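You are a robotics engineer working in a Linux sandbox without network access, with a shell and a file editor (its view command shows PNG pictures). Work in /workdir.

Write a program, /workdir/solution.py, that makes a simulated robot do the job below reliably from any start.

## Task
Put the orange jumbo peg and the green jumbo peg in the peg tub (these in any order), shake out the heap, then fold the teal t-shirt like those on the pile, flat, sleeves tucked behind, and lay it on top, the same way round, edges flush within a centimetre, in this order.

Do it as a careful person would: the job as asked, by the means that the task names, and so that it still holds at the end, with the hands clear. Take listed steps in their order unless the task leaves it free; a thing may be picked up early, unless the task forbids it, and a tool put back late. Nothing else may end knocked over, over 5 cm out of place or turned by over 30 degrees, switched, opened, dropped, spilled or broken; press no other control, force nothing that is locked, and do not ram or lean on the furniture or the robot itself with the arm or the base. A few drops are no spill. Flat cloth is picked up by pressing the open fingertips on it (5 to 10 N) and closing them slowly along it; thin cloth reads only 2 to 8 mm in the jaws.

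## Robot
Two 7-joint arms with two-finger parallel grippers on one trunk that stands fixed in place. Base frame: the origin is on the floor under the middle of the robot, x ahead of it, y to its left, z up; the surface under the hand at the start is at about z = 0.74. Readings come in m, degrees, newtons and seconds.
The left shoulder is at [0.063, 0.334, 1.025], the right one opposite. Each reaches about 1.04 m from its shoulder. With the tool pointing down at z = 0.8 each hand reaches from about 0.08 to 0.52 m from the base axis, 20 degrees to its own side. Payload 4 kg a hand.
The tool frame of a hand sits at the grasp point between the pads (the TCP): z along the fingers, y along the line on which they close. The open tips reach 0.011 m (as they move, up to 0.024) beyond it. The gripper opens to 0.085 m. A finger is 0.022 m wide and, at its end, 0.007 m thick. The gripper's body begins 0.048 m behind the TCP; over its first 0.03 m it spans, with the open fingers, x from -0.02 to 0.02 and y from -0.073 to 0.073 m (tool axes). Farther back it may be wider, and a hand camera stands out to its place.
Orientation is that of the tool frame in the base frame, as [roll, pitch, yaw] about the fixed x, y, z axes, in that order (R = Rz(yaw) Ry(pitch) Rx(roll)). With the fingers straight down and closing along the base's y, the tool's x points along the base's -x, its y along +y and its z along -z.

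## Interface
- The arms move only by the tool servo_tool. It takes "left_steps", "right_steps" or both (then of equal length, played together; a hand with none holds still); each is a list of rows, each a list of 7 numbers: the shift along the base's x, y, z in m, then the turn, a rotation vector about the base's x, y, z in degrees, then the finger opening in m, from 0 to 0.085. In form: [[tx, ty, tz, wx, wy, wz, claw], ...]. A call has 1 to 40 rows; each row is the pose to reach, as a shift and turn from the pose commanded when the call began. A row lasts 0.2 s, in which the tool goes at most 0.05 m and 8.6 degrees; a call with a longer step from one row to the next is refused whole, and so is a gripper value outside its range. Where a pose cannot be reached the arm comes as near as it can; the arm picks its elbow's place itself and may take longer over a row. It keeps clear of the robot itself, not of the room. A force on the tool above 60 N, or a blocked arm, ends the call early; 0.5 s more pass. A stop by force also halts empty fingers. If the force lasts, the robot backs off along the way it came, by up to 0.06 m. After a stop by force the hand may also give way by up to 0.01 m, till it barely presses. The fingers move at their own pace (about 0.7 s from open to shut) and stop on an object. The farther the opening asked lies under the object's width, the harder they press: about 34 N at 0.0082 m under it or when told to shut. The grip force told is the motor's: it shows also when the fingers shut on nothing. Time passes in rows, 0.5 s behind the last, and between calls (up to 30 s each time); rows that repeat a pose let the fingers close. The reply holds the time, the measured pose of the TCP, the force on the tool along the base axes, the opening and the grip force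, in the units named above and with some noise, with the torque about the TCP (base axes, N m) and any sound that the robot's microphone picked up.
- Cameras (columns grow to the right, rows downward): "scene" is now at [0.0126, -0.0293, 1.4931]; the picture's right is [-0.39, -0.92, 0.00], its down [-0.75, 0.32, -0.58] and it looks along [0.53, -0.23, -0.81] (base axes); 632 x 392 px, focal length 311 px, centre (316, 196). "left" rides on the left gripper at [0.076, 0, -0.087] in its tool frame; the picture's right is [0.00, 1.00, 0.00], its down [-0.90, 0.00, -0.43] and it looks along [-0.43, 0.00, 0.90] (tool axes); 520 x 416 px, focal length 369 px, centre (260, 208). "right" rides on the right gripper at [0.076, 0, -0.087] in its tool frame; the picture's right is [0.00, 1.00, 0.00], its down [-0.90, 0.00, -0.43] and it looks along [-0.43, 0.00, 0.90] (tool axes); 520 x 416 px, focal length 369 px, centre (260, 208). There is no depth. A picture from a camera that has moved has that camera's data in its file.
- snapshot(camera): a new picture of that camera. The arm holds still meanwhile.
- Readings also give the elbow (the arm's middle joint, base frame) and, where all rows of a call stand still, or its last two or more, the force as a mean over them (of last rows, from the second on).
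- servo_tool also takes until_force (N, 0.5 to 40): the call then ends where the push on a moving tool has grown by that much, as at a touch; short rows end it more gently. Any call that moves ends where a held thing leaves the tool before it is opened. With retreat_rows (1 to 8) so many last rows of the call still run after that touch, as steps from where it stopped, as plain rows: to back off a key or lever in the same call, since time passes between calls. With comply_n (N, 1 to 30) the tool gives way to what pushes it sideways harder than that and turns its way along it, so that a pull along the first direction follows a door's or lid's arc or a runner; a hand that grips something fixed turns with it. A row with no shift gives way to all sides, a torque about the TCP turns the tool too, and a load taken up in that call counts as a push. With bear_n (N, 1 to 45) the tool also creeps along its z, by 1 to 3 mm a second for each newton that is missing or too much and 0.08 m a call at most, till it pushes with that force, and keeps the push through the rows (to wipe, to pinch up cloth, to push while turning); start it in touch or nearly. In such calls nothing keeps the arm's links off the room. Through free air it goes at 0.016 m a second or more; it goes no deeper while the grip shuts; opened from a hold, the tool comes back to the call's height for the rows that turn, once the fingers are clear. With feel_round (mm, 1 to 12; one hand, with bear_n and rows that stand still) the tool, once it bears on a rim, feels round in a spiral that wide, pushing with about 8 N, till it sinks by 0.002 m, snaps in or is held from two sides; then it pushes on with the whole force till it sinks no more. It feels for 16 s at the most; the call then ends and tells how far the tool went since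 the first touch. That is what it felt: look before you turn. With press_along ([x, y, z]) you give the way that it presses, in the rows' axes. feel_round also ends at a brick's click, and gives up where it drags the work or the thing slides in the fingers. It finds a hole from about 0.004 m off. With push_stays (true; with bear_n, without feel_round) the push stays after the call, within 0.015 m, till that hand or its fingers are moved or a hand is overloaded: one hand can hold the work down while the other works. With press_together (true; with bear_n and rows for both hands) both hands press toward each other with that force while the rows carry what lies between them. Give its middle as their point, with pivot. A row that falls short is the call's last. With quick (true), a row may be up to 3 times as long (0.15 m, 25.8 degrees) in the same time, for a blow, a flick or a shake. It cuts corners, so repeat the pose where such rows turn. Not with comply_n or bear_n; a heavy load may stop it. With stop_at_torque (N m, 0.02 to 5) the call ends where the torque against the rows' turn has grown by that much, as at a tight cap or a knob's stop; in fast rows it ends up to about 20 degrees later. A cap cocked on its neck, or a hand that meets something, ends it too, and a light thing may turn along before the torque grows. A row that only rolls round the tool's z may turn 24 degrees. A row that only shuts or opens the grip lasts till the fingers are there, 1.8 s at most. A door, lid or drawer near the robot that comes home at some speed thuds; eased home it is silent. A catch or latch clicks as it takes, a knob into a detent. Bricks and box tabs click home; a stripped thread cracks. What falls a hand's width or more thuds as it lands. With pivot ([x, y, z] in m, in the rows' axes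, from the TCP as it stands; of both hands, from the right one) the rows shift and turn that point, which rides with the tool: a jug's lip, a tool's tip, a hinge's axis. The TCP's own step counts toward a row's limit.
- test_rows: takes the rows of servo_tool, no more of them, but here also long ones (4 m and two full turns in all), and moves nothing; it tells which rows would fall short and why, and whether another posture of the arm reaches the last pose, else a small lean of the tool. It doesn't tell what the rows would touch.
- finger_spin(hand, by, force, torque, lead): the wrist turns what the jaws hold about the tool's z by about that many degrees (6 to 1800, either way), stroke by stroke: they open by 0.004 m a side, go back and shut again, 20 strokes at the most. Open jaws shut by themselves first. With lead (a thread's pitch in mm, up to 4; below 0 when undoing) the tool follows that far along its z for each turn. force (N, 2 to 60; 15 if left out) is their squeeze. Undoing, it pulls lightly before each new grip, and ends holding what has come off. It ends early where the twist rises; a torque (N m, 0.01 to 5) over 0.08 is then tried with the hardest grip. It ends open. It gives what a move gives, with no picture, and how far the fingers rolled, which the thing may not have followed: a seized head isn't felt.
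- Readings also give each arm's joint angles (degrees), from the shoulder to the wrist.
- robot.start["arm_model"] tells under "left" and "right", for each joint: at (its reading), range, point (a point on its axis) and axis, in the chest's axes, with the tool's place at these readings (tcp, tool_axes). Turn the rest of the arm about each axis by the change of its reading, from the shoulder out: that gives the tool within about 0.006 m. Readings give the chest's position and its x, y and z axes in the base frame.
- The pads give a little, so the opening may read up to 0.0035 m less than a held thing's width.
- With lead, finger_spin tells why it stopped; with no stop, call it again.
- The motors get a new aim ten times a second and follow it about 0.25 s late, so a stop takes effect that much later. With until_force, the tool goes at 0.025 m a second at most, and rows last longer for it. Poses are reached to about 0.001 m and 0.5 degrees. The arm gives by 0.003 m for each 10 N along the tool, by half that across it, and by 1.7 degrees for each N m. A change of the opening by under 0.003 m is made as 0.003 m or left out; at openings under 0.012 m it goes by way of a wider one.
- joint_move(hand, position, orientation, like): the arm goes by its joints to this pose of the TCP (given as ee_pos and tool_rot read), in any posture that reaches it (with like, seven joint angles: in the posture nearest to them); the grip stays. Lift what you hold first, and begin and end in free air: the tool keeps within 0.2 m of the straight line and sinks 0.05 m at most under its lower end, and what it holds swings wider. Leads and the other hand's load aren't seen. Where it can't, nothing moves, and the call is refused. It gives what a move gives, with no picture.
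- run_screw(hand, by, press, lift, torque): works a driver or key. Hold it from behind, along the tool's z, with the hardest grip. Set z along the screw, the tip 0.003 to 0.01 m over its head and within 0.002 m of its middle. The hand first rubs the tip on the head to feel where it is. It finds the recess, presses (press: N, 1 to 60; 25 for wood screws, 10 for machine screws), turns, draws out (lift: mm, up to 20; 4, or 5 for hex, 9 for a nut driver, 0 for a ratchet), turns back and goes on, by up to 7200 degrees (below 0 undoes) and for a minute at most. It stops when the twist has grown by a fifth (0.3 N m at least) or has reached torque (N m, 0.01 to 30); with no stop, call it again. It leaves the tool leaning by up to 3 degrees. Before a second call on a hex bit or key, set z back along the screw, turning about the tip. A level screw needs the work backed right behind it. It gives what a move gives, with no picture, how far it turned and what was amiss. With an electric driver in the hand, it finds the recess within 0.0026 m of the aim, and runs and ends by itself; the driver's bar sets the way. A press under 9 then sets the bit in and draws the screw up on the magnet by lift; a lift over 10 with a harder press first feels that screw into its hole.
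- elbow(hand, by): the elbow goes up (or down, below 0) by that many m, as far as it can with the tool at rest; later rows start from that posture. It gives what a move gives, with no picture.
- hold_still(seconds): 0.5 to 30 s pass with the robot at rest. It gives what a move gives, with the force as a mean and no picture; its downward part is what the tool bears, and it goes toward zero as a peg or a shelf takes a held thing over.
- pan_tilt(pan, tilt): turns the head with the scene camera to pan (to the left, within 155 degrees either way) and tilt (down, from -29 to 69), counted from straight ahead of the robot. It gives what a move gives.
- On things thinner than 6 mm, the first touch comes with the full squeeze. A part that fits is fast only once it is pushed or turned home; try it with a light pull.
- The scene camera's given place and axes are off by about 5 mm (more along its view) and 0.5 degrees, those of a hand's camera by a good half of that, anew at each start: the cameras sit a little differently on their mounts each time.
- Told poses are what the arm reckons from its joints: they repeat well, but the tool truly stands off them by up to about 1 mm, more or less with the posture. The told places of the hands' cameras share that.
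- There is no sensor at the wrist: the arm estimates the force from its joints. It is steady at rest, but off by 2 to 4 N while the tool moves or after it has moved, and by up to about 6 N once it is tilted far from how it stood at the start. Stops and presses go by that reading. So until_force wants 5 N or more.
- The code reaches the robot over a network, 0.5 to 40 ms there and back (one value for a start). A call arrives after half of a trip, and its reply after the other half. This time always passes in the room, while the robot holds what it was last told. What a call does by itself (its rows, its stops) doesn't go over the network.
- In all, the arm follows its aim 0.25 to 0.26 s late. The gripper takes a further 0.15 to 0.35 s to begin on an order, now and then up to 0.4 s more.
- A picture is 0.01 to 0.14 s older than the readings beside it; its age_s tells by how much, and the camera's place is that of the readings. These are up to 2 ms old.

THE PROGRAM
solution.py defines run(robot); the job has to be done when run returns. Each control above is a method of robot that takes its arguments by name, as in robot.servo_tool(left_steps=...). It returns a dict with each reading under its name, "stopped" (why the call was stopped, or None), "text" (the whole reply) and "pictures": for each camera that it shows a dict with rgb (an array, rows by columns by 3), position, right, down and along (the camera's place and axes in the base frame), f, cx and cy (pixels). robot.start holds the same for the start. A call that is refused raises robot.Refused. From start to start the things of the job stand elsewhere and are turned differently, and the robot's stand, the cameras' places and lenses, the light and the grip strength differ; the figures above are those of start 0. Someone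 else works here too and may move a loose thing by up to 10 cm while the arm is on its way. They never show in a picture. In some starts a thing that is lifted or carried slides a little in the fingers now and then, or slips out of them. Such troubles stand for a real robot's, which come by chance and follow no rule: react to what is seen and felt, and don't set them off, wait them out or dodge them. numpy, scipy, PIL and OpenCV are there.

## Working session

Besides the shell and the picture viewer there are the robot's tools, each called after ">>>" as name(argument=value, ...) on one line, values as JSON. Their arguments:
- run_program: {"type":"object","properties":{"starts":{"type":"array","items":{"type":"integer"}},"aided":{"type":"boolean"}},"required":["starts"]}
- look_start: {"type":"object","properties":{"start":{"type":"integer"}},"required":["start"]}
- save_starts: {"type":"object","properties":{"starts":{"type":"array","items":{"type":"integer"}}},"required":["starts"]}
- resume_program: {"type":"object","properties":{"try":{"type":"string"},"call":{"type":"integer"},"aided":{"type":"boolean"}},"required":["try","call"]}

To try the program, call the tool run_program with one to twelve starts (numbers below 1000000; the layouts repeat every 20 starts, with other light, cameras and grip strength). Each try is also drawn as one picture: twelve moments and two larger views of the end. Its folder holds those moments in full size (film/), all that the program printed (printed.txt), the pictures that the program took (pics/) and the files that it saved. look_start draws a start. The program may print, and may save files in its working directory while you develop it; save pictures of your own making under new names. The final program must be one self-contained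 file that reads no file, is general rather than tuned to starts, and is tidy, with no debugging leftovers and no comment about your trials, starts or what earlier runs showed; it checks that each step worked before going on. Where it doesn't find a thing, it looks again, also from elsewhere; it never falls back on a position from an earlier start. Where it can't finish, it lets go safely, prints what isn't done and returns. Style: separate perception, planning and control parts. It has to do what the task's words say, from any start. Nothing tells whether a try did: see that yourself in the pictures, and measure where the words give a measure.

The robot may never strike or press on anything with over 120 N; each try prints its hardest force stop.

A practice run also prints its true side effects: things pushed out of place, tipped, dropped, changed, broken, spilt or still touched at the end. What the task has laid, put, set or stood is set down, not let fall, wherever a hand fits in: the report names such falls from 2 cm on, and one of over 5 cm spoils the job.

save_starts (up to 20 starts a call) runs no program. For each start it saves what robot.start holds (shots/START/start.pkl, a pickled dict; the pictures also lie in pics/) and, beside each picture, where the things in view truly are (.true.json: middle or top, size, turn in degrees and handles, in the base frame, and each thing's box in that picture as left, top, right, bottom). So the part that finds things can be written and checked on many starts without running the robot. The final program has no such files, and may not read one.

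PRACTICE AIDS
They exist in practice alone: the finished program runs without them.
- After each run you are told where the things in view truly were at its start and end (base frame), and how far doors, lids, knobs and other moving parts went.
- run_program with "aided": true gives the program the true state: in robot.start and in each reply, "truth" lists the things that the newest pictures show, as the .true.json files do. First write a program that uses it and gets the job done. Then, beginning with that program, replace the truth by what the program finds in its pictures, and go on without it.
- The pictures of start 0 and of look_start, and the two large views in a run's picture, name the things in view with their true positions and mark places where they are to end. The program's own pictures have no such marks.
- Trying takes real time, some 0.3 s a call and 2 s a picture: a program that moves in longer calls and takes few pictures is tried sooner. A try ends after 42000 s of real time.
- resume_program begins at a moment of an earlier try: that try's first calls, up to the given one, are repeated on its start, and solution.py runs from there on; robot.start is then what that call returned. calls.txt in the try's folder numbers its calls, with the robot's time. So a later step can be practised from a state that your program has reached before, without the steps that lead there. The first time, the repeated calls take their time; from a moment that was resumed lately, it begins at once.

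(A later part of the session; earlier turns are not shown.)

```bash
cd /workdir; wc -l src/*.py dev/*.py; cat src/10_geometry.py src/20_perception.py
```

```text
  173 src/10_geometry.py
  384 src/20_perception.py
  301 src/30_planning.py
  196 src/40_control.py
  330 src/50_job.py
   79 dev/base0.py
   12 dev/benches.py
    1 dev/common.py
   34 dev/e.py
   18 dev/e1.py
   14 dev/fits.py
   12 dev/hang.py
   57 dev/hooks.py
   29 dev/kin0.py
   15 dev/last.py
   17 dev/lib.py
   44 dev/mock.py
   16 dev/seq.py
   17 dev/show.py
   35 dev/t.py
   15 dev/t2.py
   17 dev/tv.py
   33 dev/util.py
   18 dev/x.py
 1867 total
import cv2
import numpy as np
from scipy import ndimage, optimize
from scipy.spatial import distance
from scipy.spatial.transform import Rotation

HANDS = ("left", "right")
SIDE = {"left": 1, "right": -1}
OTHER = {"left": "right", "right": "left"}
UP = np.array([0.0, 0.0, 1.0])
OPEN = 0.085
TABLE = 0.74
TUB_RIM = TABLE + 0.05
PILE_TOP = TABLE + 0.042
PEG_THICKNESS = 0.012
HAND_BALLS = np.array([[0, 0, -0.25, 0.047], [0, 0, -0.19, 0.047], [0, 0, -0.13, 0.042],
                       [0, 0.03, -0.07, 0.03], [0, -0.03, -0.07, 0.03], [0, 0, -0.02, 0.02],
                       [0.07, 0.03, -0.1, 0.025], [0.07, -0.03, -0.1, 0.025], [-0.06, 0, -0.11, 0.022]])
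BALLS = np.r_[[0.055] * 4, [0.05] * 4, HAND_BALLS[:, 3]]
FINGER_BALL = 13
CAMERA_PLACE, CAMERA_PITCH = np.array([0.076, 0.0, -0.087]), 64.5


class Trouble(Exception):
    """A step did not work out."""


# ---------------------------------------------------------------- geometry

def unit(v):
    v = np.asarray(v, float)
    return v / max(np.linalg.norm(v), 1e-12)


def heading(degrees):
    return np.array([np.cos(np.radians(degrees)), np.sin(np.radians(degrees))])


def bearing(v):
    return float(np.degrees(np.arctan2(v[1], v[0])))


def wrap(degrees, period=360.0):
    return (degrees + period / 2) % period - period / 2


def left_of(v):
    return np.array([-v[1], v[0]])


def at(xy, z):
    return np.array([xy[0], xy[1], z], float)


def turn2(degrees):
    c, s = heading(degrees)
    return np.array([[c, -s], [s, c]])


def tip_reach(gap):
    """How far the fingertips stand out beyond the tool point."""
    return 0.024 - 0.013 * (gap / OPEN) ** 2.3


def tool(azimuth, pitch=90.0, roll=0.0):
    """Fingers pointing toward an azimuth and pitched down; at roll 0 the camera is on top and the jaws are level."""
    level = Rotation.from_matrix([[0, 0, 1], [0, -1, 0], [1, 0, 0]])
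    return (Rotation.from_euler("ZY", [azimuth, pitch], degrees=True) * level
            * Rotation.from_euler("z", roll, degrees=True))


class Pose:
    """Where a hand is to be: tool place, tool turn and finger opening."""

    def __init__(self, p, rot, gap):
        self.p, self.rot, self.gap = np.array(p, float), rot, float(gap)

    def but(self, p=None, rot=None, gap=None, shift=(0.0, 0.0, 0.0)):
        return Pose((self.p if p is None else np.asarray(p)) + shift, self.rot if rot is None else rot,
                    self.gap if gap is None else gap)

    def toward(self, other, share):
        turn = (other.rot * self.rot.inv()).as_rotvec()
        return Pose(self.p + share * (other.p - self.p), Rotation.from_rotvec(share * turn) * self.rot,
                    self.gap + share * (other.gap - self.gap))

    def angle_to(self, other):
        return float(np.degrees((other.rot * self.rot.inv()).magnitude()))

    @property
    def ahead(self):
        return self.rot.apply(UP)

    @property
    def tip(self):
        return self.p + tip_reach(self.gap) * self.ahead

    @property
    def jaws(self):
        return bearing(self.rot.apply([0, 1, 0]))

    def opened(self, gap):
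        """The pose with another opening and the fingertips in the same place."""
        return Pose(self.tip - tip_reach(gap) * self.ahead, self.rot, gap)


class Kinematics:
    """One arm's joints, from the model that the robot tells at the start."""

    def __init__(self, start, hand):
        model = start["arm_model"][hand]
        axes, chest = np.array(start["chest axes"]).T, np.array(start["chest position"])
        self.side = SIDE[hand]
        self.zero = np.radians(model["at"])
        self.limits = np.radians(model["range"])
        self.points = np.array(model["point"]) @ axes.T + chest
        self.axes = np.array([unit(axes @ a) for a in model["axis"]])
        self.cross = [np.cross(np.eye(3), a) for a in self.axes]
        self.tcp = axes @ model["tcp"] + chest
        self.tool_axes = axes @ np.array(model["tool_axes"]).T
        self.shoulder = self.points[0, :2]

    def forward(self, q):
        """Tool place, tool axes, and each joint's point and axis."""
        turn, shift, points, axes = np.eye(3), np.zeros(3), [], []
        for point, axis, k, angle in zip(self.points, self.axes, self.cross, q - self.zero):
            points.append(turn @ point + shift)
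            axes.append(turn @ axis)
            step = np.eye(3) + np.sin(angle) * k + (1 - np.cos(angle)) * k @ k
            shift = shift + turn @ (point - step @ point)
            turn = turn @ step
        return turn @ self.tcp + shift, turn @ self.tool_axes, np.array(points), np.array(axes)

    def azimuth(self, p):
        return bearing(np.asarray(p)[:2] - self.shoulder)

    def posture(self, p, rot):
        """Elbow-up joint angles for a tool pose, or None where there are none."""
        axes = rot.as_matrix()
        shoulder = at(self.shoulder, self.points[1, 2])
        wrist = np.asarray(p) - axes[:, 2] * np.linalg.norm(self.tcp - self.points[5])
        upper = np.linalg.norm(self.points[3] - self.points[1])
        fore = np.linalg.norm(self.points[5] - self.points[3])
        span = np.linalg.norm(wrist - shoulder)
        if not upper - fore < span < upper + fore:
            return None
        q = np.zeros(7)
        q[0] = -self.side * np.radians(self.azimuth(wrist))
        q[1] = (np.arccos((wrist - shoulder)[2] / span)
                - np.arccos((upper ** 2 + span ** 2 - fore ** 2) / (2 * upper * span)))
        q[3] = np.pi - np.arccos((upper ** 2 + fore ** 2 - span ** 2) / (2 * upper * fore))
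        _, straight, _, joint_axes = self.forward(q)
        rest = Rotation.from_matrix(axes @ straight.T)
        basis = np.stack([np.cross(joint_axes[5], straight[:, 2]), joint_axes[5], straight[:, 2]], 1)
        local = basis.T @ rest.as_matrix() @ basis
        q[4] = self.side * np.arctan2(local[1, 2], local[0, 2])
        q[5] = np.arccos(np.clip(local[2, 2], -1, 1))
        q[6] = self.side * np.arctan2(local[2, 1], -local[2, 0])
        return q if np.all((q > self.limits[:, 0]) & (q < self.limits[:, 1])) else None

    def ease(self, q):
        """Degrees that a posture keeps from joint ends and from singular postures."""
        ends = np.minimum(q - self.limits[:, 0], self.limits[:, 1] - q)
        return float(np.degrees(min(ends.min(), abs(q[1]) + 0.12, abs(q[5]), q[3] / 2)))

    def body(self, q):
        """Middles of the balls that stand for the arm and its hand; their radii are BALLS."""
        tcp, axes, points, _ = self.forward(q)
        links = [points[a] + share * (points[b] - points[a])
                 for a, b in ((1, 3), (3, 5)) for share in (0.25, 0.5, 0.75, 1.0)]
        return np.vstack([links, tcp + HAND_BALLS[:, :3] @ axes.T])


# ---------------------------------------------------------------- perception

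# hue range in degrees, least saturation, least brightness
COLOURS = {"teal": (150, 205, 0.18, 0.03), "sunlit teal": (115, 205, 0.16, 0.03), "pink": (312, 370, 0.16, 0.15),
           "purple": (245, 305, 0.18, 0.1), "yellow": (22, 70, 0.35, 0.15), "orange": (5, 40, 0.25, 0.25),
           "green": (90, 175, 0.2, 0.1)}

# A t-shirt's body as (across, along) from the middle of its collar, and the room that its sleeves may take.
SHIRT_WIDTH, SHIRT_LENGTH, NECK_HALF = 0.32, 0.425, 0.054
HALF_BODY = np.array([[0, 0.018], [0.03, 0.014], [NECK_HALF, 0], [0.138, 0.053], [0.16, 0.18], [0.16, SHIRT_LENGTH]])
BODY = np.vstack([HALF_BODY, HALF_BODY[::-1] * [-1, 1]])
SLEEVES = np.array([[0.13, 0.04], [0.27, 0.04], [0.27, 0.27], [-0.27, 0.27], [-0.27, 0.04], [-0.13, 0.04]])

# Half of a peg's outline in mm, from its handles to its jaws, and the least match: lying on its side, or on one arm.
PEG_ON_SIDE = (np.array([[3, 0], [0, 3.5], [-39, 10.5], [-39, 14.3], [-3, 10.3], [27, 8.3], [39, 5], [39, 0], [24, 0],
                         [18, 3.3], [11, 0]]), 0.53)
PEG_ON_ARM = (np.array([[-39, 0], [-39, 8.5], [39, 8.5], [39, 0]]), 0.7)


class View:
    """One picture with its camera; gap is the opening of the fingers before a hand's camera."""

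    def __init__(self, picture, gap=None):
        self.rgb = np.asarray(picture["rgb"], np.float32) / 255
        self.position = np.array(picture["position"], float)
        self.axes = np.array([picture["right"], picture["down"], picture["along"]], float)
        self.f, self.centre = float(picture["f"]), np.array([picture["cx"], picture["cy"]], float)
        self.gap = gap

    def sample(self, points):
        """The colours at points in the room, and which of them are in the picture and clear of the fingers."""
        local = (points - self.position) @ self.axes.T
        flat = local[..., :2] / np.maximum(local[..., 2:], 1e-3)
        pixels = (self.centre - 0.5 + self.f * flat).astype(np.float32)
        seen = np.all((pixels >= 0) & (pixels <= np.array(self.rgb.shape[1::-1]) - 1), -1)
        if self.gap is not None:
            seen &= (np.abs(flat[..., 0]) < 4.1 * self.gap - 0.02) | (flat[..., 1] < 0.06 + 0.8 * self.gap)
        return cv2.remap(self.rgb, pixels, None, cv2.INTER_LINEAR), seen


class Map:
    """A view laid out on a plane: a level one, or with axes given, any other."""

    def __init__(self, view, centre, half, cell, axes=((1, 0, 0), (0, 1, 0))):
        axes = np.array(axes, float)
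        self.cell, self.corner = cell, axes @ centre - half
        steps = np.arange(-half, half, cell)
        self.rgb, self.seen = view.sample(centre + np.stack(np.meshgrid(steps, steps), -1) @ axes)
        self.hue, self.saturation, self.brightness = cv2.split(cv2.cvtColor(
            cv2.GaussianBlur(self.rgb, (0, 0), 0.7), cv2.COLOR_RGB2HSV))

    def coloured(self, name):
        low, high, saturation, brightness = COLOURS[name]
        return (((self.hue - low) % 360 <= high - low) & (self.saturation >= saturation)
                & (self.brightness >= brightness))

    def points(self, mask):
        return self.corner + self.cell * np.argwhere(mask)[:, ::-1]

    def cells(self, points):
        return (np.asarray(points) - self.corner) / self.cell

    def read(self, field, points):
        return ndimage.map_coordinates(field, self.cells(points).T[::-1], order=1, mode="nearest")

    def disc(self, radius):
        return cv2.getStructuringElement(cv2.MORPH_ELLIPSE, (2 * max(1, round(radius / self.cell)) + 1,) * 2)

    def blobs(self, mask, least_area, bridge):
        """The patches of a mask with their holes filled, largest first."""
        mask = cv2.morphologyEx(mask.astype(np.uint8), cv2.MORPH_CLOSE, self.disc(bridge))
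        labels, count = ndimage.label(ndimage.binary_fill_holes(mask))
        areas = np.bincount(labels.ravel(), minlength=count + 1)[1:] * self.cell ** 2
        return [labels == k + 1 for k in np.argsort(-areas) if areas[k] >= least_area]

    def whole(self, mask):
        """Whether all of a patch is in view."""
        inside = np.pad(self.seen[1:-1, 1:-1], 1)
        return bool(inside[ndimage.binary_dilation(mask)].all())


class Box:
    """A rectangle on a level: its length runs along ahead."""

    def __init__(self, points, ahead):
        self.ahead, self.left = unit(ahead), left_of(unit(ahead))
        local = points @ np.array([self.ahead, self.left]).T
        low, high = np.percentile(local, [0.05, 99.95], 0)
        self.length, self.width = high - low
        self.centre = (low + high) / 2 @ np.array([self.ahead, self.left])

    def local(self, points):
        return (np.asarray(points) - self.centre) @ np.array([self.ahead, self.left]).T

    def place(self, along, across):
        return self.centre + along * self.ahead + across * self.left

    def distance(self, points):
        """How far points lie outside the box; below zero inside it."""
        return (np.abs(self.local(points)) - [self.length / 2, self.width / 2]).max(-1)


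def tightest_box(points):
    _, (first, second), angle = cv2.minAreaRect(points.astype(np.float32))
    return Box(points, heading(angle if first >= second else angle + 90))


def side_edges(local, stations, thickness=0.012):
    """The right and left ends of points, given as (along, across), at each station along them."""
    bands = [local[np.abs(local[:, 0] - s) <= thickness / 2, 1] for s in stations]
    return np.array([(b.min(), b.max()) if len(b) else (np.nan, np.nan) for b in bands])


def squared_box(points, ahead):
    """The box round a folded garment, turned to the line midway between its sides."""
    box = Box(points, ahead)
    for _ in range(2):
        stations = np.linspace(-0.36, 0.36, 13) * box.length
        middles = side_edges(box.local(points), stations).mean(1)
        known = np.isfinite(middles)
        if known.sum() > 2:
            box = Box(points, box.ahead + np.polyfit(stations[known], middles[known], 1)[0] * box.left)
    return box


def neck_notch(box, points):
    """How deep the far end of a box's contents is cut out in the middle."""
    local = box.local(points)[:, ::-1]
    ends = side_edges(local, np.arange(-0.07, 0.0701, 0.005), 0.006)[:, 1]
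    return float(min(np.nanmax(ends[:10]), np.nanmax(ends[-10:])) - np.nanmin(ends[10:-10]))


def find_patch(view, colour, near, z, half, least_area, cell=0.002):
    """The points of the largest patch of a colour, and whether all of it is in view; (None, False) if there is none."""
    plan = Map(view, at(near, z), half, cell)
    patches = plan.blobs(plan.coloured(colour), least_area, 0.003)
    return (plan.points(patches[0]), plan.whole(patches[0])) if patches else (None, False)


def pile_box(points):
    """The box of the pile's top shirt, with ahead toward its collar."""
    box = squared_box(points, tightest_box(points).ahead)
    return max(box, Box(points, -box.ahead), key=lambda b: neck_notch(b, points))


def edge_field(picture, faint):
    """The edges in a picture as two fields that tell their direction, whichever side is the brighter."""
    dx, dy = (np.atleast_3d(cv2.Sobel(picture, -1, *order, scale=1 / 8)) for order in ((1, 0), (0, 1)))
    size = (dx ** 2 + dy ** 2).sum(-1) + faint ** 2
    return (dx ** 2 - dy ** 2).sum(-1) / size, (2 * dx * dy).sum(-1) / size


def peg_match(plan, colour, half_outline, angles):
    """Where colour and edges best match a peg's outline: (score, middle, angle)."""
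    red, green, blue = cv2.split(cv2.GaussianBlur(plan.rgb, (0, 0), 0.5))
    if colour == "orange":
        tint = np.maximum(red - green - np.maximum(0.9 * (green - blue), 2.5 * (blue - green)), -0.1) + 0.6 * red
    else:
        tint = np.maximum(green - np.maximum(red, blue), 0.0)
    edges = edge_field(plan.rgb, 0.03)
    outline = np.vstack([half_outline, half_outline[::-1] * [1, -1]]) / 1000
    best, size = (0.0, None, 0), round(0.048 / plan.cell)
    for angle in angles:
        corners = np.round((outline @ turn2(angle).T / plan.cell + size) * 8 + 3.5).astype(np.int32)
        peg = cv2.resize(cv2.fillPoly(np.zeros((16 * size + 8,) * 2, np.float32), [corners], 1), None,
                         fx=1 / 8, fy=1 / 8, interpolation=cv2.INTER_AREA)
        rim = edge_field(peg, 0.2)
        by_edges = sum(cv2.filter2D(a, -1, b) for a, b in zip(edges, rim)) / np.hypot(*rim).sum()
        window = cv2.dilate((peg > 0.5).astype(np.uint8), plan.disc(0.005)).astype(np.float32)
        window /= window.sum()
        peg -= (peg * window).sum()
        peg /= np.sqrt((peg ** 2 * window).sum())
        mean, square, match = (cv2.filter2D(a, -1, b) for a, b in
                               ((tint, window), (tint ** 2, window), (tint, peg * window)))
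        by_colour = match / np.sqrt(np.maximum(square - mean ** 2, 0) + 0.02 ** 2)
        score = plan.seen * np.sqrt(np.maximum(by_colour, 0) * np.maximum(by_edges, 0))
        top = np.unravel_index(score.argmax(), score.shape)
        if score[top] > best[0]:
            best = (float(score[top]), plan.corner + plan.cell * np.array(top[::-1]), angle)
    return best


def find_peg(view, colour, near, half, shapes=(PEG_ON_SIDE,)):
    """The middle of a peg and the way to its jaws, or None."""
    z = TABLE + 0.023
    for half_outline, least in shapes:
        score, middle, angle = peg_match(Map(view, at(near, z), half, 0.002), colour, half_outline, range(0, 360, 6))
        if score > least:
            _, middle, angle = peg_match(Map(view, at(middle, z), 0.055, 0.001), colour, half_outline,
                                         range(angle - 4, angle + 5, 2))
            return middle, heading(angle)
    return None


def peg_in_tub(view, colour, tub):
    """The middle of what shows of a peg inside the tub, or None."""
    plan = Map(view, at(tub.centre, TABLE + 0.03), 0.09, 0.002)
    points = plan.points(plan.coloured(colour) & plan.seen)
    points = points[tub.distance(points) < -0.009]
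    return points.mean(0) if len(points) * plan.cell ** 2 > 0.0003 else None


def tub_stayed(view, tub):
    """Whether what is seen of the tub is still within its box."""
    points, _ = find_patch(view, "purple", tub.centre, TUB_RIM, 0.2, 0.001)
    return points is not None and np.mean(tub.distance(points) > 0.01) < 0.03


def shirt_mask(plan):
    """The largest patch of teal cloth, or None."""
    cloth = cv2.morphologyEx(plan.coloured("sunlit teal").astype(np.uint8), cv2.MORPH_OPEN, np.ones((2, 2), np.uint8))
    teal = plan.coloured("teal")
    return next((patch for patch in plan.blobs(cloth, 0.006, 0.003) if teal[patch].mean() > 0.15), None)


def find_print(plan, mask):
    """The middle of the print on the shirt's front, or None where it doesn't show."""
    inner = cv2.erode(mask.astype(np.uint8), plan.disc(0.008)) > 0
    points = plan.points(inner & plan.coloured("yellow"))
    return np.median(points, 0) if len(points) * plan.cell ** 2 > 0.0009 else None


def hangs_front_on(view, middle, line):
    """Whether the print is seen on a shirt that hangs round a place, with its width along a line."""
    plan = Map(view, middle, 0.24, 0.003, (at(line, 0.0), UP))
    mask = shirt_mask(plan)
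    return mask is not None and find_print(plan, mask) is not None


class Cloth:
    """The shirt as it lies, seen from above."""

    def __init__(self, view, near, z=TABLE + 0.006, half=0.5):
        self.map, self.z = Map(view, at(near, z), half, 0.002), z
        self.mask = shirt_mask(self.map)
        self.found = self.mask is not None
        if self.found:
            self.points = self.map.points(self.mask)
            self.area = len(self.points) * self.map.cell ** 2
            self.whole = self.map.whole(self.mask)
            self.emblem = find_print(self.map, self.mask)
            self.front_up = self.emblem is not None
            self.depth = self.map.cell * (ndimage.distance_transform_edt(self.mask)
                                          - ndimage.distance_transform_edt(~self.mask))

    def extreme(self, way, near=None, within=np.inf):
        """The point of the cloth that lies farthest along a way, of those near a place."""
        points = self.points
        if near is not None:
            apart = np.linalg.norm(points - near, axis=1)
            points = points[apart <= max(within, apart.min() + 0.01)]
        reach = points @ unit(way)
        return points[reach > reach.max() - 0.003].mean(0)

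    def outward(self, point):
        """The way out of the cloth at a point of its edge."""
        return unit(point - self.points[np.linalg.norm(self.points - point, axis=1) < 0.045].mean(0))


def along_outline(corners, step=0.008):
    return np.vstack([np.linspace(a, b, int(np.linalg.norm(b - a) / step) + 2)[:-1]
                      for a, b in zip(corners[:-1], corners[1:])])


class ShirtFit:
    """The best match of a flat t-shirt to the cloth, laid on from the hem.

    collar is the middle of its top and down the way to its hem. neck is where the top is seen to be: that is
    nearer to the hem by turn_up, if the hem is turned up.
    """

    HEM = along_outline(np.array([[0.16, 0.26], [0.16, SHIRT_LENGTH], [-0.16, SHIRT_LENGTH], [-0.16, 0.26]]))
    TOP = along_outline(np.vstack([HALF_BODY[3:0:-1] * [-1, 1], HALF_BODY[:4]]))

    def __init__(self, cloth):
        self.cloth = cloth
        self.cell, self.corner = 0.004, np.array([-0.4, -0.2])
        self.body, self.outside = self.templates()
        self.inner = np.argwhere(self.body[::2, ::2] > 0.5)[:, ::-1] * 2 * self.cell + self.corner
        self.sparse = cloth.map.corner + 4 * cloth.map.cell * np.argwhere(cloth.mask[::4, ::4])[:, ::-1]
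        best = max((self.refine(guess, self.score, 1.0) for guess in self.guesses()), key=self.score)
        self.collar, self.down = best[:2], heading(best[2])
        self.cover, self.spill, self.hem, _ = self.measures(best)
        slid = max((best + at(by * self.down, 0.0) for by in np.arange(0, 0.1, 0.005)), key=self.top_score)
        slid = self.refine(slid, self.top_score, 0.4)
        self.neck, self.top = slid[:2], self.top_score(slid)
        self.turn_up = float((self.neck - self.collar) @ self.down)

    @staticmethod
    def refine(pose, score, stride):
        simplex = pose + stride * np.vstack([np.zeros(3), np.diag([0.015, 0.015, 6])])
        return optimize.minimize(lambda x: -score(x), pose, method="Nelder-Mead",
                                 options={"initial_simplex": simplex, "xatol": 5e-4, "fatol": 1e-4, "maxfev": 200}).x

    def templates(self):
        body, sleeves = (cv2.fillPoly(np.zeros((200, 200), np.float32),
                                      [np.round((shape - self.corner) / self.cell * 16).astype(np.int32)], 1, shift=4)
                         for shape in (BODY, SLEEVES))
        return body, cv2.GaussianBlur(1 - np.maximum(body, sleeves), (0, 0), 1)

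    @staticmethod
    def axes(angle):
        return np.array([left_of(heading(angle)), heading(angle)])

    def on_edge(self, part, pose, within):
        depth = self.cloth.map.read(self.cloth.depth, pose[:2] + part @ self.axes(pose[2]))
        return float(np.mean(1 / (1 + (depth / within) ** 2)))

    def top_score(self, pose):
        return self.on_edge(self.TOP, pose, 0.005)

    def measures(self, pose):
        """The shares of the body that are covered, of cloth beyond the shirt, and of hem and top on the cloth's edge."""
        axes = self.axes(pose[2])
        inner = self.cloth.map.read(self.cloth.depth, pose[:2] + self.inner @ axes)
        local = ((self.sparse - pose[:2]) @ axes.T - self.corner) / self.cell
        spill = ndimage.map_coordinates(self.outside, local.T[::-1], order=1, cval=1).sum() / len(self.inner)
        return (np.clip(0.5 + inner / 0.008, 0, 1).mean(), spill,
                self.on_edge(self.HEM, pose, 0.015), self.on_edge(self.TOP, pose, 0.008))

    def score(self, pose):
        cover, spill, hem, top = self.measures(pose)
        return cover - 5 * spill + 0.7 * hem + 0.15 * top ** 2

    def guesses(self):
        """The likeliest poses among those that put the hem at the cloth's far end, for each way."""
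        poses = []
        for angle in range(0, 360, 10):
            axes = self.axes(angle)
            local = self.sparse @ axes.T
            end = np.percentile(local[:, 1], 98)
            middle = np.median(local[local[:, 1] > end - 0.15, 0])
            poses.append(np.r_[np.array([middle, end + 0.008 - SHIRT_LENGTH]) @ axes, angle])
        scores = np.array([self.score(pose) for pose in poses])
        peaks = np.flatnonzero((scores >= np.roll(scores, 1)) & (scores >= np.roll(scores, -1)))
        return [poses[k] for k in peaks[np.argsort(-scores[peaks])[:4]]]

    def place(self, across, along):
        return self.collar + across * left_of(self.down) + along * self.down

    def local(self, points):
        return (points - self.collar) @ np.array([left_of(self.down), self.down]).T

    @property
    def shows_hem(self):
        return self.hem > 0.78 and self.cover > 0.6 and self.spill < 0.025

    @property
    def shows_top(self):
        return self.hem > 0.72 and self.top > 0.55 and self.turn_up < 0.09

    @property
    def flat(self):
        return self.shows_hem and self.shows_top and self.cover > 0.93 and self.turn_up < 0.013


class Strip:
    """The shirt with its sides folded in: a box with ahead toward the hem, and the half widths along it."""

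    def __init__(self, cloth, ahead):
        self.box = squared_box(cloth.points, ahead)
        stations = np.arange(0.05, self.box.length - 0.02, 0.02) - self.box.length / 2
        self.edges = side_edges(self.box.local(cloth.points), stations)
        self.box.centre = self.box.place(0.0, np.nanmedian(self.edges.mean(1)))
        self.edges = np.abs(self.edges - np.nanmedian(self.edges.mean(1)))

    def shoulders(self):
        return {hand: self.box.place(0.019 - self.box.length / 2, SIDE[hand] * 0.067) for hand in HANDS}


def shoulders_on_pile(cloth, pile):
    """Pinch points at the edge of the folded shirt's shoulders; the print tells its top layer from the hem below."""
    print_along, print_across = pile.local(cloth.emblem)
    across = {hand: print_across + SIDE[hand] * 0.064 for hand in HANDS}
    ends = side_edges(pile.local(cloth.points)[:, ::-1], list(across.values()), 0.016)[:, 1]
    return {hand: pile.place(np.fmin(end, print_along + 0.13) - 0.004, across[hand]) for hand, end in zip(HANDS, ends)}


def overhang(cloth, pile):
    """How far the shirt stands out beyond the pile's near, far, right and left edges."""
    local = pile.local(cloth.points)
    low, high = np.percentile(local, [0.1, 99.9], 0)
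    return np.array([-low[0], high[0], -low[1], high[1]]) - np.repeat([pile.length, pile.width], 2) / 2
```

```bash
cd /workdir; cat src/30_planning.py src/40_control.py
```

```text
# ---------------------------------------------------------------- planning

class Bench:
    """The free strip of the table between the pile and the tub, and what stands round it."""

    def __init__(self, pile, tub):
        self.pile, self.tub = pile, tub

    @property
    def near(self):
        return self.pile.centre[0] - self.pile.length / 2

    @property
    def middle(self):
        return (self.pile.centre[1] - self.pile.width / 2 + self.tub.centre[1] + self.tub.width / 2) / 2

    @property
    def width(self):
        return 2 * (self.pile.centre[1] - self.pile.width / 2 - self.middle)

    def place(self, ahead, aside=0.0):
        """A place by its way from the pile's near edge and to the left of the strip's middle."""
        return np.array([self.near + ahead, self.middle + aside])

    def obstacles(self, points):
        """How far points lie outside the pile, the tub and the unknown ground behind the pile, each with its top."""
        behind = np.max(self.pile.centre + [0.15, 0.02] - points, -1)
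        return ((self.pile.distance(points), PILE_TOP), (self.tub.distance(points), TUB_RIM), (behind, TABLE + 0.12))

    def free(self, points, margin):
        """Which points lie on the bare table with a margin round them."""
        return (points[..., 0] > self.near - 0.03) & np.all([away > margin for away, _ in self.obstacles(points)], 0)

    def room(self, points):
        """How far points in the air are from the table and what stands on it."""
        heights = points[..., 2]
        return np.min([heights - TABLE] + [np.maximum(away, heights - top)
                                           for away, top in self.obstacles(points[..., :2])], 0)


class Stop:
    """A place for the fingertips, with the bearing that the jaws close along.

    With level set, both fingertips stay equally high. favour is the way that the fingers should best point.
    """

    def __init__(self, tip, jaws, level=False, favour=-UP, gap=0.0):
        self.tip, self.jaws, self.level, self.favour, self.gap = np.array(tip, float), jaws, level, unit(favour), gap

    def poses(self):
        for azimuth in (self.jaws + 90, self.jaws - 90):
            upright = tool(azimuth)
            if self.level:
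                leans = [(lean, azimuth) for lean in range(-55, 56, 5)]
            else:
                leans = [(0, 0)] + [(lean, azimuth + k) for lean in (15, 30, 45, 60, 75) for k in range(0, 360, 45)]
            for lean, toward in leans:
                rot = Rotation.from_rotvec(np.radians(lean) * at(-left_of(heading(toward)), 0.0)) * upright
                yield Pose(self.tip - tip_reach(self.gap) * rot.apply(UP), rot, self.gap)


class Swing(Stop):
    """A stop at which the fingers keep a given lean across the jaws, and may only swing along them."""

    def __init__(self, tip, jaws, lean, swings, best):
        along = at(heading(jaws), 0.0)
        self.leaning = Rotation.from_rotvec(np.radians(lean) * along)
        self.swings = [Rotation.from_rotvec(np.radians(swing) * np.cross(along, UP)) for swing in (best, *swings)]
        super().__init__(tip, jaws, favour=(self.swings[0] * self.leaning).apply(-UP))

    def poses(self):
        for azimuth in (self.jaws + 90, self.jaws - 90):
            for swing in self.swings:
                rot = swing * self.leaning * tool(azimuth)
                yield Pose(self.tip - tip_reach(0.0) * rot.apply(UP), rot, 0.0)


class Here(Stop):
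    """The stop at which a hand already is."""

    def __init__(self, pose):
        super().__init__(pose.tip, pose.jaws, favour=pose.ahead)
        self.pose = pose

    def poses(self):
        yield self.pose


class Planner:
    """Chooses how the hands lean, so that the arms keep at ease and clear of each other and of the bench."""

    def __init__(self, kinematics):
        self.kinematics, self.bench = kinematics, None

    def options(self, hand, stop, other_body=None):
        """The poses that reach a stop, with their postures, bodies and costs."""
        arm, found = self.kinematics[hand], []
        for pose in stop.poses():
            q = arm.posture(pose.p, pose.rot)
            if q is None:
                continue
            body = arm.body(q)
            room = self.bench.room(body) if self.bench else body[:, 2] - TABLE
            cost = (0.02 * np.degrees(np.arccos(np.clip(pose.ahead @ stop.favour, -1, 1)))
                    + 0.002 * abs(np.degrees(q[6])) + 0.2 * max(0.0, 15 - arm.ease(q))
                    + 200 * max(0.0, 0.008 - np.delete(room - BALLS, FINGER_BALL).min()))
            if other_body is not None:
                cost += self.crowding(body[None], other_body[None])[0, 0]
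            found.append((pose, q, body, cost))
        return found

    @staticmethod
    def crowding(left, right):
        """The cost of each pair of bodies for being too near each other."""
        apart = distance.cdist(left.reshape(-1, 3), right.reshape(-1, 3)).reshape(len(left), len(BALLS), len(right), -1)
        room = (apart - BALLS[:, None, None] - BALLS).min((1, 3))
        return 60 * np.maximum(0.0, 0.04 - room) + 300 * np.maximum(0.0, 0.01 - room)

    def easiest_jaws(self, hand, point, wanted, care, other_body=None):
        """The bearing of the jaws for a pinch at a point: the wanted one, unless another is easier by care a degree."""
        def cost(twist):
            options = self.options(hand, Stop(at(point, TABLE + 0.005), wanted + twist, True), other_body)
            return min([o[3] for o in options], default=np.inf) + care * abs(twist)
        return wanted + min((0, -15, 15, -30, 30, -45, 45, -65, 65, 90), key=cost)

    def track(self, stops, other_body=None):
        """The cheapest poses through stops, each a dict of hand: stop, as a like list with their mean cost."""
        hands = list(stops[0])
        total, trail, before = None, [], None
        for stop in stops:
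            options = [self.options(hand, stop[hand], other_body) for hand in hands]
            if not all(options):
                return None, np.inf
            costs = [np.array([o[3] for o in each]) for each in options]
            here = costs[0]
            if len(hands) == 2:
                here = costs[0][:, None] + costs[1] + self.crowding(*(np.array([o[2] for o in each]) for each in options))
            picks = []
            if before:
                for axis, (old, new) in enumerate(zip(before, options)):
                    joints = [np.degrees([o[1][4:] for o in each]) for each in (old, new)]
                    turns = [np.array([o[0].rot.as_quat() for o in each]) for each in (old, new)]
                    angle = np.degrees(2 * np.arccos(np.clip(np.abs(turns[0] @ turns[1].T), 0, 1)))
                    jump = np.abs(joints[0][:, None] - joints[1]).max(2)
                    ways = np.moveaxis(total, axis, -1)[..., None] + (angle / 40) ** 2 + 100 * (jump > 110)
                    picks.append(np.moveaxis(ways.argmin(-2), -1, axis))
                    total = np.moveaxis(ways.min(-2), -1, axis)
                here = here + total
            total, before = here, options
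            trail.append((options, picks))
        index = list(np.unravel_index(total.argmin(), total.shape))
        track = []
        for options, picks in reversed(trail):
            track.append({hand: each[k][0] for hand, each, k in zip(hands, options, index)})
            for axis in reversed(range(len(picks))):
                index[axis] = picks[axis][tuple(index)]
        return track[::-1], float(total.min()) / len(stops)

    def best_track(self, choices, other_body=None, good=1.5):
        """The track of the first list of stops that is good, or else of the cheapest."""
        best = (None, 8.0)
        for stops in choices:
            best = min(best, self.track(stops, other_body), key=lambda plan: plan[1])
            if best[1] < good:
                break
        if best[0] is None:
            raise Trouble("the arms can't get there")
        return best[0]

    def lookout(self, hand, centre, height, other_body=None):
        """A pose that puts a hand's camera as straight above a place as the arm can."""
        arm = self.kinematics[hand]
        for tilt in range(0, 50, 7):
            for azimuth in (0.0, arm.azimuth(centre) / 2, arm.azimuth(centre)):
                rot = tool(azimuth, CAMERA_PITCH - tilt)
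                camera = at(centre - height * np.tan(np.radians(tilt)) * heading(azimuth), TABLE + height)
                pose = Pose(camera - rot.apply(CAMERA_PLACE), rot, OPEN)
                q = arm.posture(pose.p, pose.rot)
                if q is not None and arm.ease(q) > 6 and (
                        other_body is None or self.crowding(arm.body(q)[None], other_body[None])[0, 0] == 0):
                    return pose
        raise Trouble("no place to look from")


def tub_stops(tub, spot):
    """Over a spot in the tub, given along its length, and down to its floor; a peg comes to lie across the tub."""
    return [Stop(at(tub.place(spot, 0.0), z), bearing(tub.ahead), True) for z in (TUB_RIM + 0.025, TABLE + 0.01)]


def heap_grip(cloth, bench):
    """A pinch point a little inside the heap's farthest tip that is on the bare table, and the way out there."""
    points = cloth.map.points(cloth.depth > 0.015)
    for margin in (0.05, 0.015):
        free = points[bench.free(points, margin)]
        if len(free):
            point = free[np.linalg.norm(free - cloth.points.mean(0), axis=1).argmax()]
            return point, cloth.outward(point)
    raise Trouble("no part of the shirt lies on the bare table")


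def free_grip(cloth, bench, wanted):
    """The pinch point on the cloth that is nearest to a wanted one and leaves room for the fingers."""
    points = cloth.map.points(cloth.depth > 0.009)
    points = points[bench.free(points, 0.04)]
    apart = np.linalg.norm(points - wanted, axis=1)
    if not np.any(apart < 0.1):
        raise Trouble("there is no room to pinch the shirt there")
    return points[apart.argmin()] if apart.min() > 0.003 else wanted


def hem_sides(fit, front_up):
    """For each hand the side of the hem that it takes, and whether the shirt will then hang back on to the robot."""
    left = -1 if front_up else 1
    if abs(wrap(bearing(left * left_of(fit.down)) - 90)) < 115:
        return {"left": left, "right": -left}, True
    return {"left": -left, "right": left}, False


def trail_stops(bench, hand, grip, jaws):
    """One hand lifts the shirt clear of the table, then draws it toward its own side so that the far tip trails."""
    way, centre = SIDE[hand] * heading(70), bench.place(0.21)
    path = [(-0.13, 0.58), (-0.15, 0.52), (-0.08, 0.42), (0.05, 0.30), (0.19, 0.21), (0.33, 0.15)]
    stops = [Stop(at((grip + centre - 0.13 * way) / 2, TABLE + 0.28), jaws)]
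    return stops + [Stop(at(centre + along * way, TABLE + height), jaws) for along, height in path]


class Pair:
    """Where two hands hold the shirt: the middle between them, the bearing from right to left, and the spacing."""

    def __init__(self, tips, jaws):
        self.centre, line = (tips["left"] + tips["right"])[:2] / 2, (tips["left"] - tips["right"])[:2]
        self.bearing, self.span = bearing(line), float(np.linalg.norm(line))
        self.height = (tips["left"][2] + tips["right"][2]) / 2 - TABLE
        self.twist = {hand: jaws[hand] - self.bearing for hand in HANDS}

    def stops(self, centre, z, facing=90.0, span=None, **how):
        half = (self.span if span is None else span) / 2 * heading(facing)
        return {hand: Stop(at(centre + SIDE[hand] * half, z), facing + self.twist[hand], **how) for hand in HANDS}

    def carry(self, centre, facing, low, high, least=1):
        """Stops that take the pair to another place and bearing, rising from one height to another."""
        turn = wrap(facing - self.bearing)
        count = max(least, int(np.ceil(abs(turn) / 30)))
        return [self.stops(self.centre + share * (centre - self.centre), TABLE + low + share * (high - low),
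                           self.bearing + share * turn) for share in np.arange(1, count + 1) / count]


def lay_stops(pair, end, way, facing, drop):
    """The hanging shirt touches down and is drawn out flat along a bearing till the hands are at the end; they leave."""
    travel, lean = drop + 0.06, at(0.4 * heading(way), -1.0)
    path = [(0.88, 0.91), (0.5, 0.52), (0.11, 0.11), (0.0, 0.0)]
    stops = pair.carry(end - travel * heading(way), facing, pair.height, pair.height - 0.03)
    stops += [pair.stops(end - back * travel * heading(way), TABLE + 0.016 + up * drop, facing, favour=lean)
              for back, up in path]
    return stops + [pair.stops(end + ahead * heading(way), TABLE + up, facing, favour=lean)
                    for ahead, up in ((0.025, 0.035), (0.0, 0.16))]


def side_fold_stops(fit, grip, jaws, crease):
    """A pinch at the shirt's side goes over to its mirror place behind a crease, and wipes the edge flat as it leaves."""
    across, along = fit.local(grip)
    radius, inward = abs(across - crease), -np.sign(crease) * left_of(fit.down)
    path = [(-radius * np.cos(a), 0.012 + 0.75 * radius * np.sin(a), -10 * a) for a in np.radians([45, 90, 135, 165, 180])]
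    path += [(radius + 0.03, 0.018, -30), (radius + 0.035, 0.11, -15)]
    return [Stop(at(grip, TABLE + 0.005), jaws, True)] + [
        Stop(at(fit.place(crease, along) + by * inward, TABLE + up), jaws,
             favour=at(np.tan(np.radians(swing)) * inward, -1.0)) for by, up, swing in path]


# Paths of the fingertips as (along the pile from its middle, height above its top, swing of the fingers):
# the folded strip's lower half is drawn onto the pile, and the upper half goes over it.
FROM_TABLE = ([(0.08, 0.44, 0), (0.075, 0.385, 0), (0.0, 0.35, 0), (-0.105, 0.295, 0), (-0.115, 0.235, 0)],
              [(-0.075, 0.195, -15), (-0.015, 0.145, -30), (0.04, 0.075, -38), (0.063, 0.028, -38),
               (0.115, 0.03, -38), (0.12, 0.13, -15)])
FROM_PILE = ([(0.08, 0.45, 0), (0.075, 0.4, 0), (0.0, 0.365, 0), (-0.105, 0.31, 0), (-0.115, 0.25, 0)],
             [(-0.07, 0.21, 0), (0.0, 0.16, 0), (0.065, 0.08, 0), (0.097, 0.022, 0),
              (0.125, 0.028, 0), (0.13, 0.13, 0)])


def pile_stops(pile, grips, floor, leans, amend):
    """The strip is lifted by its shoulders and folded in half onto the pile.

    amend shifts the hem along and across the pile, and then the collar likewise.
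    """
    pair = Pair({hand: at(grips[hand], floor) for hand in HANDS}, dict.fromkeys(HANDS, 0.0))

    def stop(centre, z, facing, best=0, swings=(-45, -30, -15, 0, 15, 30, 45)):
        return {hand: Swing(at(centre + SIDE[hand] * pair.span / 2 * heading(facing), z), facing - 90, leans[hand],
                            swings, best) for hand in HANDS}

    if floor < PILE_TOP:
        paths, lift = FROM_TABLE, [(0.025, 0.08), (0.125, 0.28), (0.165, 0.47)]
    else:
        paths, lift = FROM_PILE, [(-0.04, 0.1), (-0.09, 0.22), (-0.06, 0.36)]
    stops = [stop(pair.centre, floor + 0.005, pair.bearing, swings=())]
    stops += [stop(pair.centre + by * heading(pair.bearing - 90), floor + up, pair.bearing) for by, up in lift]
    for path, (ahead, aside) in zip(paths, (amend[:2], amend[2:])):
        stops += [stop(pile.place(along + ahead, aside), PILE_TOP + up, bearing(pile.left), swing)
                  for along, up, swing in path]
    return stops

# ---------------------------------------------------------------- control

class Arms:
    """The arms, moved by absolute poses, with the head and the cameras."""

    def __init__(self, robot, kinematics):
        self.robot, self.kinematics = robot, kinematics
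        self.reply, self.head = robot.start, robot.start["head pan, tilt"]
        self.pose = {}
        for hand in HANDS:
            gap = 0.0 if self.reply[hand + "_grasp_force"] > 3 else min(OPEN, self.gap(hand))
            self.pose[hand] = self.measured(hand, gap)

    def measured(self, hand, gap):
        rot = Rotation.from_euler("xyz", self.reply[hand + "_tool_rot"], degrees=True)
        return Pose(self.reply[hand + "_ee_pos"], rot, gap)

    def gap(self, hand):
        return self.reply[hand + "_finger_gap"]

    def force(self, hand):
        return np.array(self.reply[hand + "_contact_force"])

    def body(self, hand):
        return self.kinematics[hand].body(np.radians(self.reply[hand + "_joint angles"]))

    def play(self, rows, **options):
        """Run lists of poses, one per hand. Returns why the robot stopped early, or None."""
        count = max(len(r) for r in rows.values())
        rows = {hand: r + [r[-1]] * (count - len(r)) for hand, r in rows.items()}
        for first in range(0, count, 40):
            steps = {}
            for hand, poses in rows.items():
                now = self.pose[hand]
                steps[hand + "_steps"] = [
                    [*(pose.p - now.p).tolist(), *(pose.rot * now.rot.inv()).as_rotvec(degrees=True).tolist(),
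                     float(np.clip(pose.gap, 0.0, OPEN))] for pose in poses[first:first + 40]]
            self.reply = self.robot.servo_tool(**steps, **options)
            trouble = self.reply["stopped"]
            for hand, poses in rows.items():
                aim = poses[first:first + 40][-1]
                there = self.measured(hand, aim.gap)
                miss = np.linalg.norm(there.p - aim.p)
                if "out of reach" in self.reply["text"] and (miss > 0.006 or aim.angle_to(there) > 4):
                    trouble = trouble or "out of reach"
                self.pose[hand] = there if trouble or "bear_n" in options or miss > 0.004 else aim
            if trouble:
                return trouble
        return None

    def rows(self, waypoints, step=0.045, turn=8.0, rest=0):
        """Rows through waypoints, each a dict of hand: pose; the hands reach each waypoint together."""
        rows = {hand: [] for point in waypoints for hand in point}
        now = {hand: self.pose[hand] for hand in rows}
        for point in waypoints:
            goal = {**now, **point}
            count = int(np.ceil(max(max(np.linalg.norm(goal[h].p - now[h].p) / step,
                                        goal[h].angle_to(now[h]) / turn, 1.0) for h in rows)))
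            for hand in rows:
                rows[hand] += [now[hand].toward(goal[hand], k / count) for k in range(1, count + 1)]
            now = goal
        return {hand: r + [r[-1]] * rest for hand, r in rows.items()}

    def go(self, *waypoints, step=0.045, turn=8.0, rest=0, **options):
        return self.play(self.rows(waypoints, step, turn, rest), **options)

    def set_gap(self, hands, gap, rows=1, **options):
        return self.play({hand: [self.pose[hand].toward(self.pose[hand].but(gap=gap), k / rows)
                                 for k in range(1, rows + 1)] for hand in hands}, **options)

    def shift(self, hand, by, **options):
        return self.go({hand: self.pose[hand].but(shift=by)}, **options)

    def holds(self, hand, thickness):
        return self.pose[hand].gap <= thickness < self.gap(hand)

    def travel(self, hand, pose):
        """Go through free air to a pose, in the elbow-up posture."""
        now = self.pose[hand]
        if now.tip[2] < TABLE + 0.095 or abs(now.gap - pose.gap) > 0.002:
            self.go({hand: now.but(gap=pose.gap, shift=max(0.0, TABLE + 0.1 - now.tip[2]) * UP)})
        q = self.kinematics[hand].posture(pose.p, pose.rot)
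        like = {} if q is None else {"like": np.degrees(q).tolist()}
        try:
            self.reply = self.robot.joint_move(hand=hand, position=pose.p.tolist(),
                                               orientation=pose.rot.as_euler("xyz", degrees=True).tolist(), **like)
            self.pose[hand] = self.measured(hand, pose.gap)
        except self.robot.Refused:
            self.go({hand: pose})
        if np.linalg.norm(self.pose[hand].p - pose.p) > 0.02:
            raise Trouble(f"the {hand} hand didn't get through")

    def park(self, *hands):
        for hand in hands:
            pose = Pose([0.36, 0.46 * SIDE[hand], 1.1], tool(15 * SIDE[hand], 75), OPEN)
            if np.linalg.norm(self.pose[hand].p - pose.p) > 0.01:
                self.travel(hand, pose)

    def turn_head(self, pan, tilt):
        if np.abs(np.subtract(self.head, (pan, tilt))).max() > 1:
            self.reply, self.head = self.robot.pan_tilt(pan=float(pan), tilt=float(tilt)), (pan, tilt)

    def view(self, camera):
        picture = self.robot.snapshot(camera=camera)["pictures"][camera]
        return View(picture, self.gap(camera) if camera in HANDS else None)


class ClothHands:
    """What the hands do with cloth. Each move checks that they still hold it."""

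    PINCH_GAP, LOOSE_GAP = 0.042, 0.026

    def __init__(self, arms):
        self.arms = arms

    def holds(self, hand):
        return self.arms.holds(hand, 0.0008)

    def check(self, hands, stopped=None):
        for hand in hands:
            if not self.holds(hand):
                raise Trouble(f"the {hand} hand doesn't hold the shirt")
        if stopped:
            raise Trouble(f"the move was stopped: {stopped}")

    def hover(self, poses):
        for hand, pose in poses.items():
            self.arms.travel(hand, pose.opened(OPEN).but(shift=0.045 * UP - 0.07 * pose.ahead))

    def pinch(self, poses, floor=TABLE, thickness=0.01, gap=PINCH_GAP):
        """Press the open fingertips on the cloth and close them slowly along it."""
        def seated(clear):
            return {hand: pose.opened(gap).but(
                shift=(floor + clear + 0.011 * abs(pose.rot.as_matrix()[2, 0]) - pose.tip[2]) * UP)
                for hand, pose in poses.items()}

        bias = np.clip(np.mean([self.arms.force(hand)[2] for hand in poses]), 0.0, 3.0)
        stopped = self.arms.go(seated(thickness + 0.03), seated(thickness + 0.008), seated(thickness))
        if not stopped:
            shares = [1.0] * (2 + round(thickness / 0.003)) + [0.8, 0.6, 0.4, 0.2, 0.0, 0.0]
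            stopped = self.arms.play({hand: [self.arms.pose[hand].but(gap=share * gap) for share in shares]
                                      for hand in poses}, bear_n=float(7 + bias), press_along=[0, 0, -1])
        self.check(poses, stopped)

    def carry(self, track, step=0.04, rest=0):
        self.check(track[0], self.arms.go(*track, step=step, rest=rest))

    def shake(self, hands, stroke=0.09):
        poses = {hand: self.arms.pose[hand] for hand in hands}
        self.check(hands, self.arms.play({hand: [pose.but(shift=-stroke * UP), pose] * 2 + [pose]
                                          for hand, pose in poses.items()}, quick=True))

    def pair(self):
        poses = self.arms.pose
        return Pair({hand: poses[hand].tip for hand in HANDS}, {hand: poses[hand].jaws for hand in HANDS})

    def stretch(self, widest):
        """Draw the hands apart till the cloth between them is taut."""
        pair = self.pair()
        way = at(heading(pair.bearing), 0.0)

        def apart(by):
            return {hand: self.arms.pose[hand].but(shift=SIDE[hand] * by / 2 * way) for hand in HANDS}

        def tension():
            return (self.arms.force("right") - self.arms.force("left")) @ way / 2

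        if tension() < 3 and widest > pair.span + 0.004:
            self.arms.go(apart(widest - pair.span), step=0.005, until_force=5)
            if tension() > 5:
                self.arms.go(apart(-0.002 * tension()))
        self.check(HANDS)

    def release(self, track):
        """Open the fingers a little and leave along a track."""
        self.arms.set_gap(track[0], self.LOOSE_GAP)
        self.arms.go(*[{hand: pose.but(gap=self.LOOSE_GAP) for hand, pose in poses.items()} for poses in track], step=0.03)

    def put_down(self, place):
        """Lower whatever a hand still holds to a place on the table, and let go."""
        held = [hand for hand in HANDS if self.holds(hand)]
        for hand in HANDS:
            if hand not in held:
                self.arms.park(hand)
        if held:
            middle = np.mean([self.arms.pose[hand].tip for hand in held], 0)
            if middle[2] > TABLE + 0.05:
                over = at(place - middle[:2], max(0.0, TABLE + 0.15 - middle[2]))
                self.arms.go({hand: self.arms.pose[hand].but(shift=over) for hand in held})
                for height, options in ((0.07, {}), (0.005, {"step": 0.005, "until_force": 6})):
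                    self.arms.go({hand: self.arms.pose[hand].but(shift=(TABLE + height - self.arms.pose[hand].tip[2]) * UP)
                                  for hand in held}, **options)
            self.arms.set_gap(held, 0.04)
            self.arms.park(*held)
```

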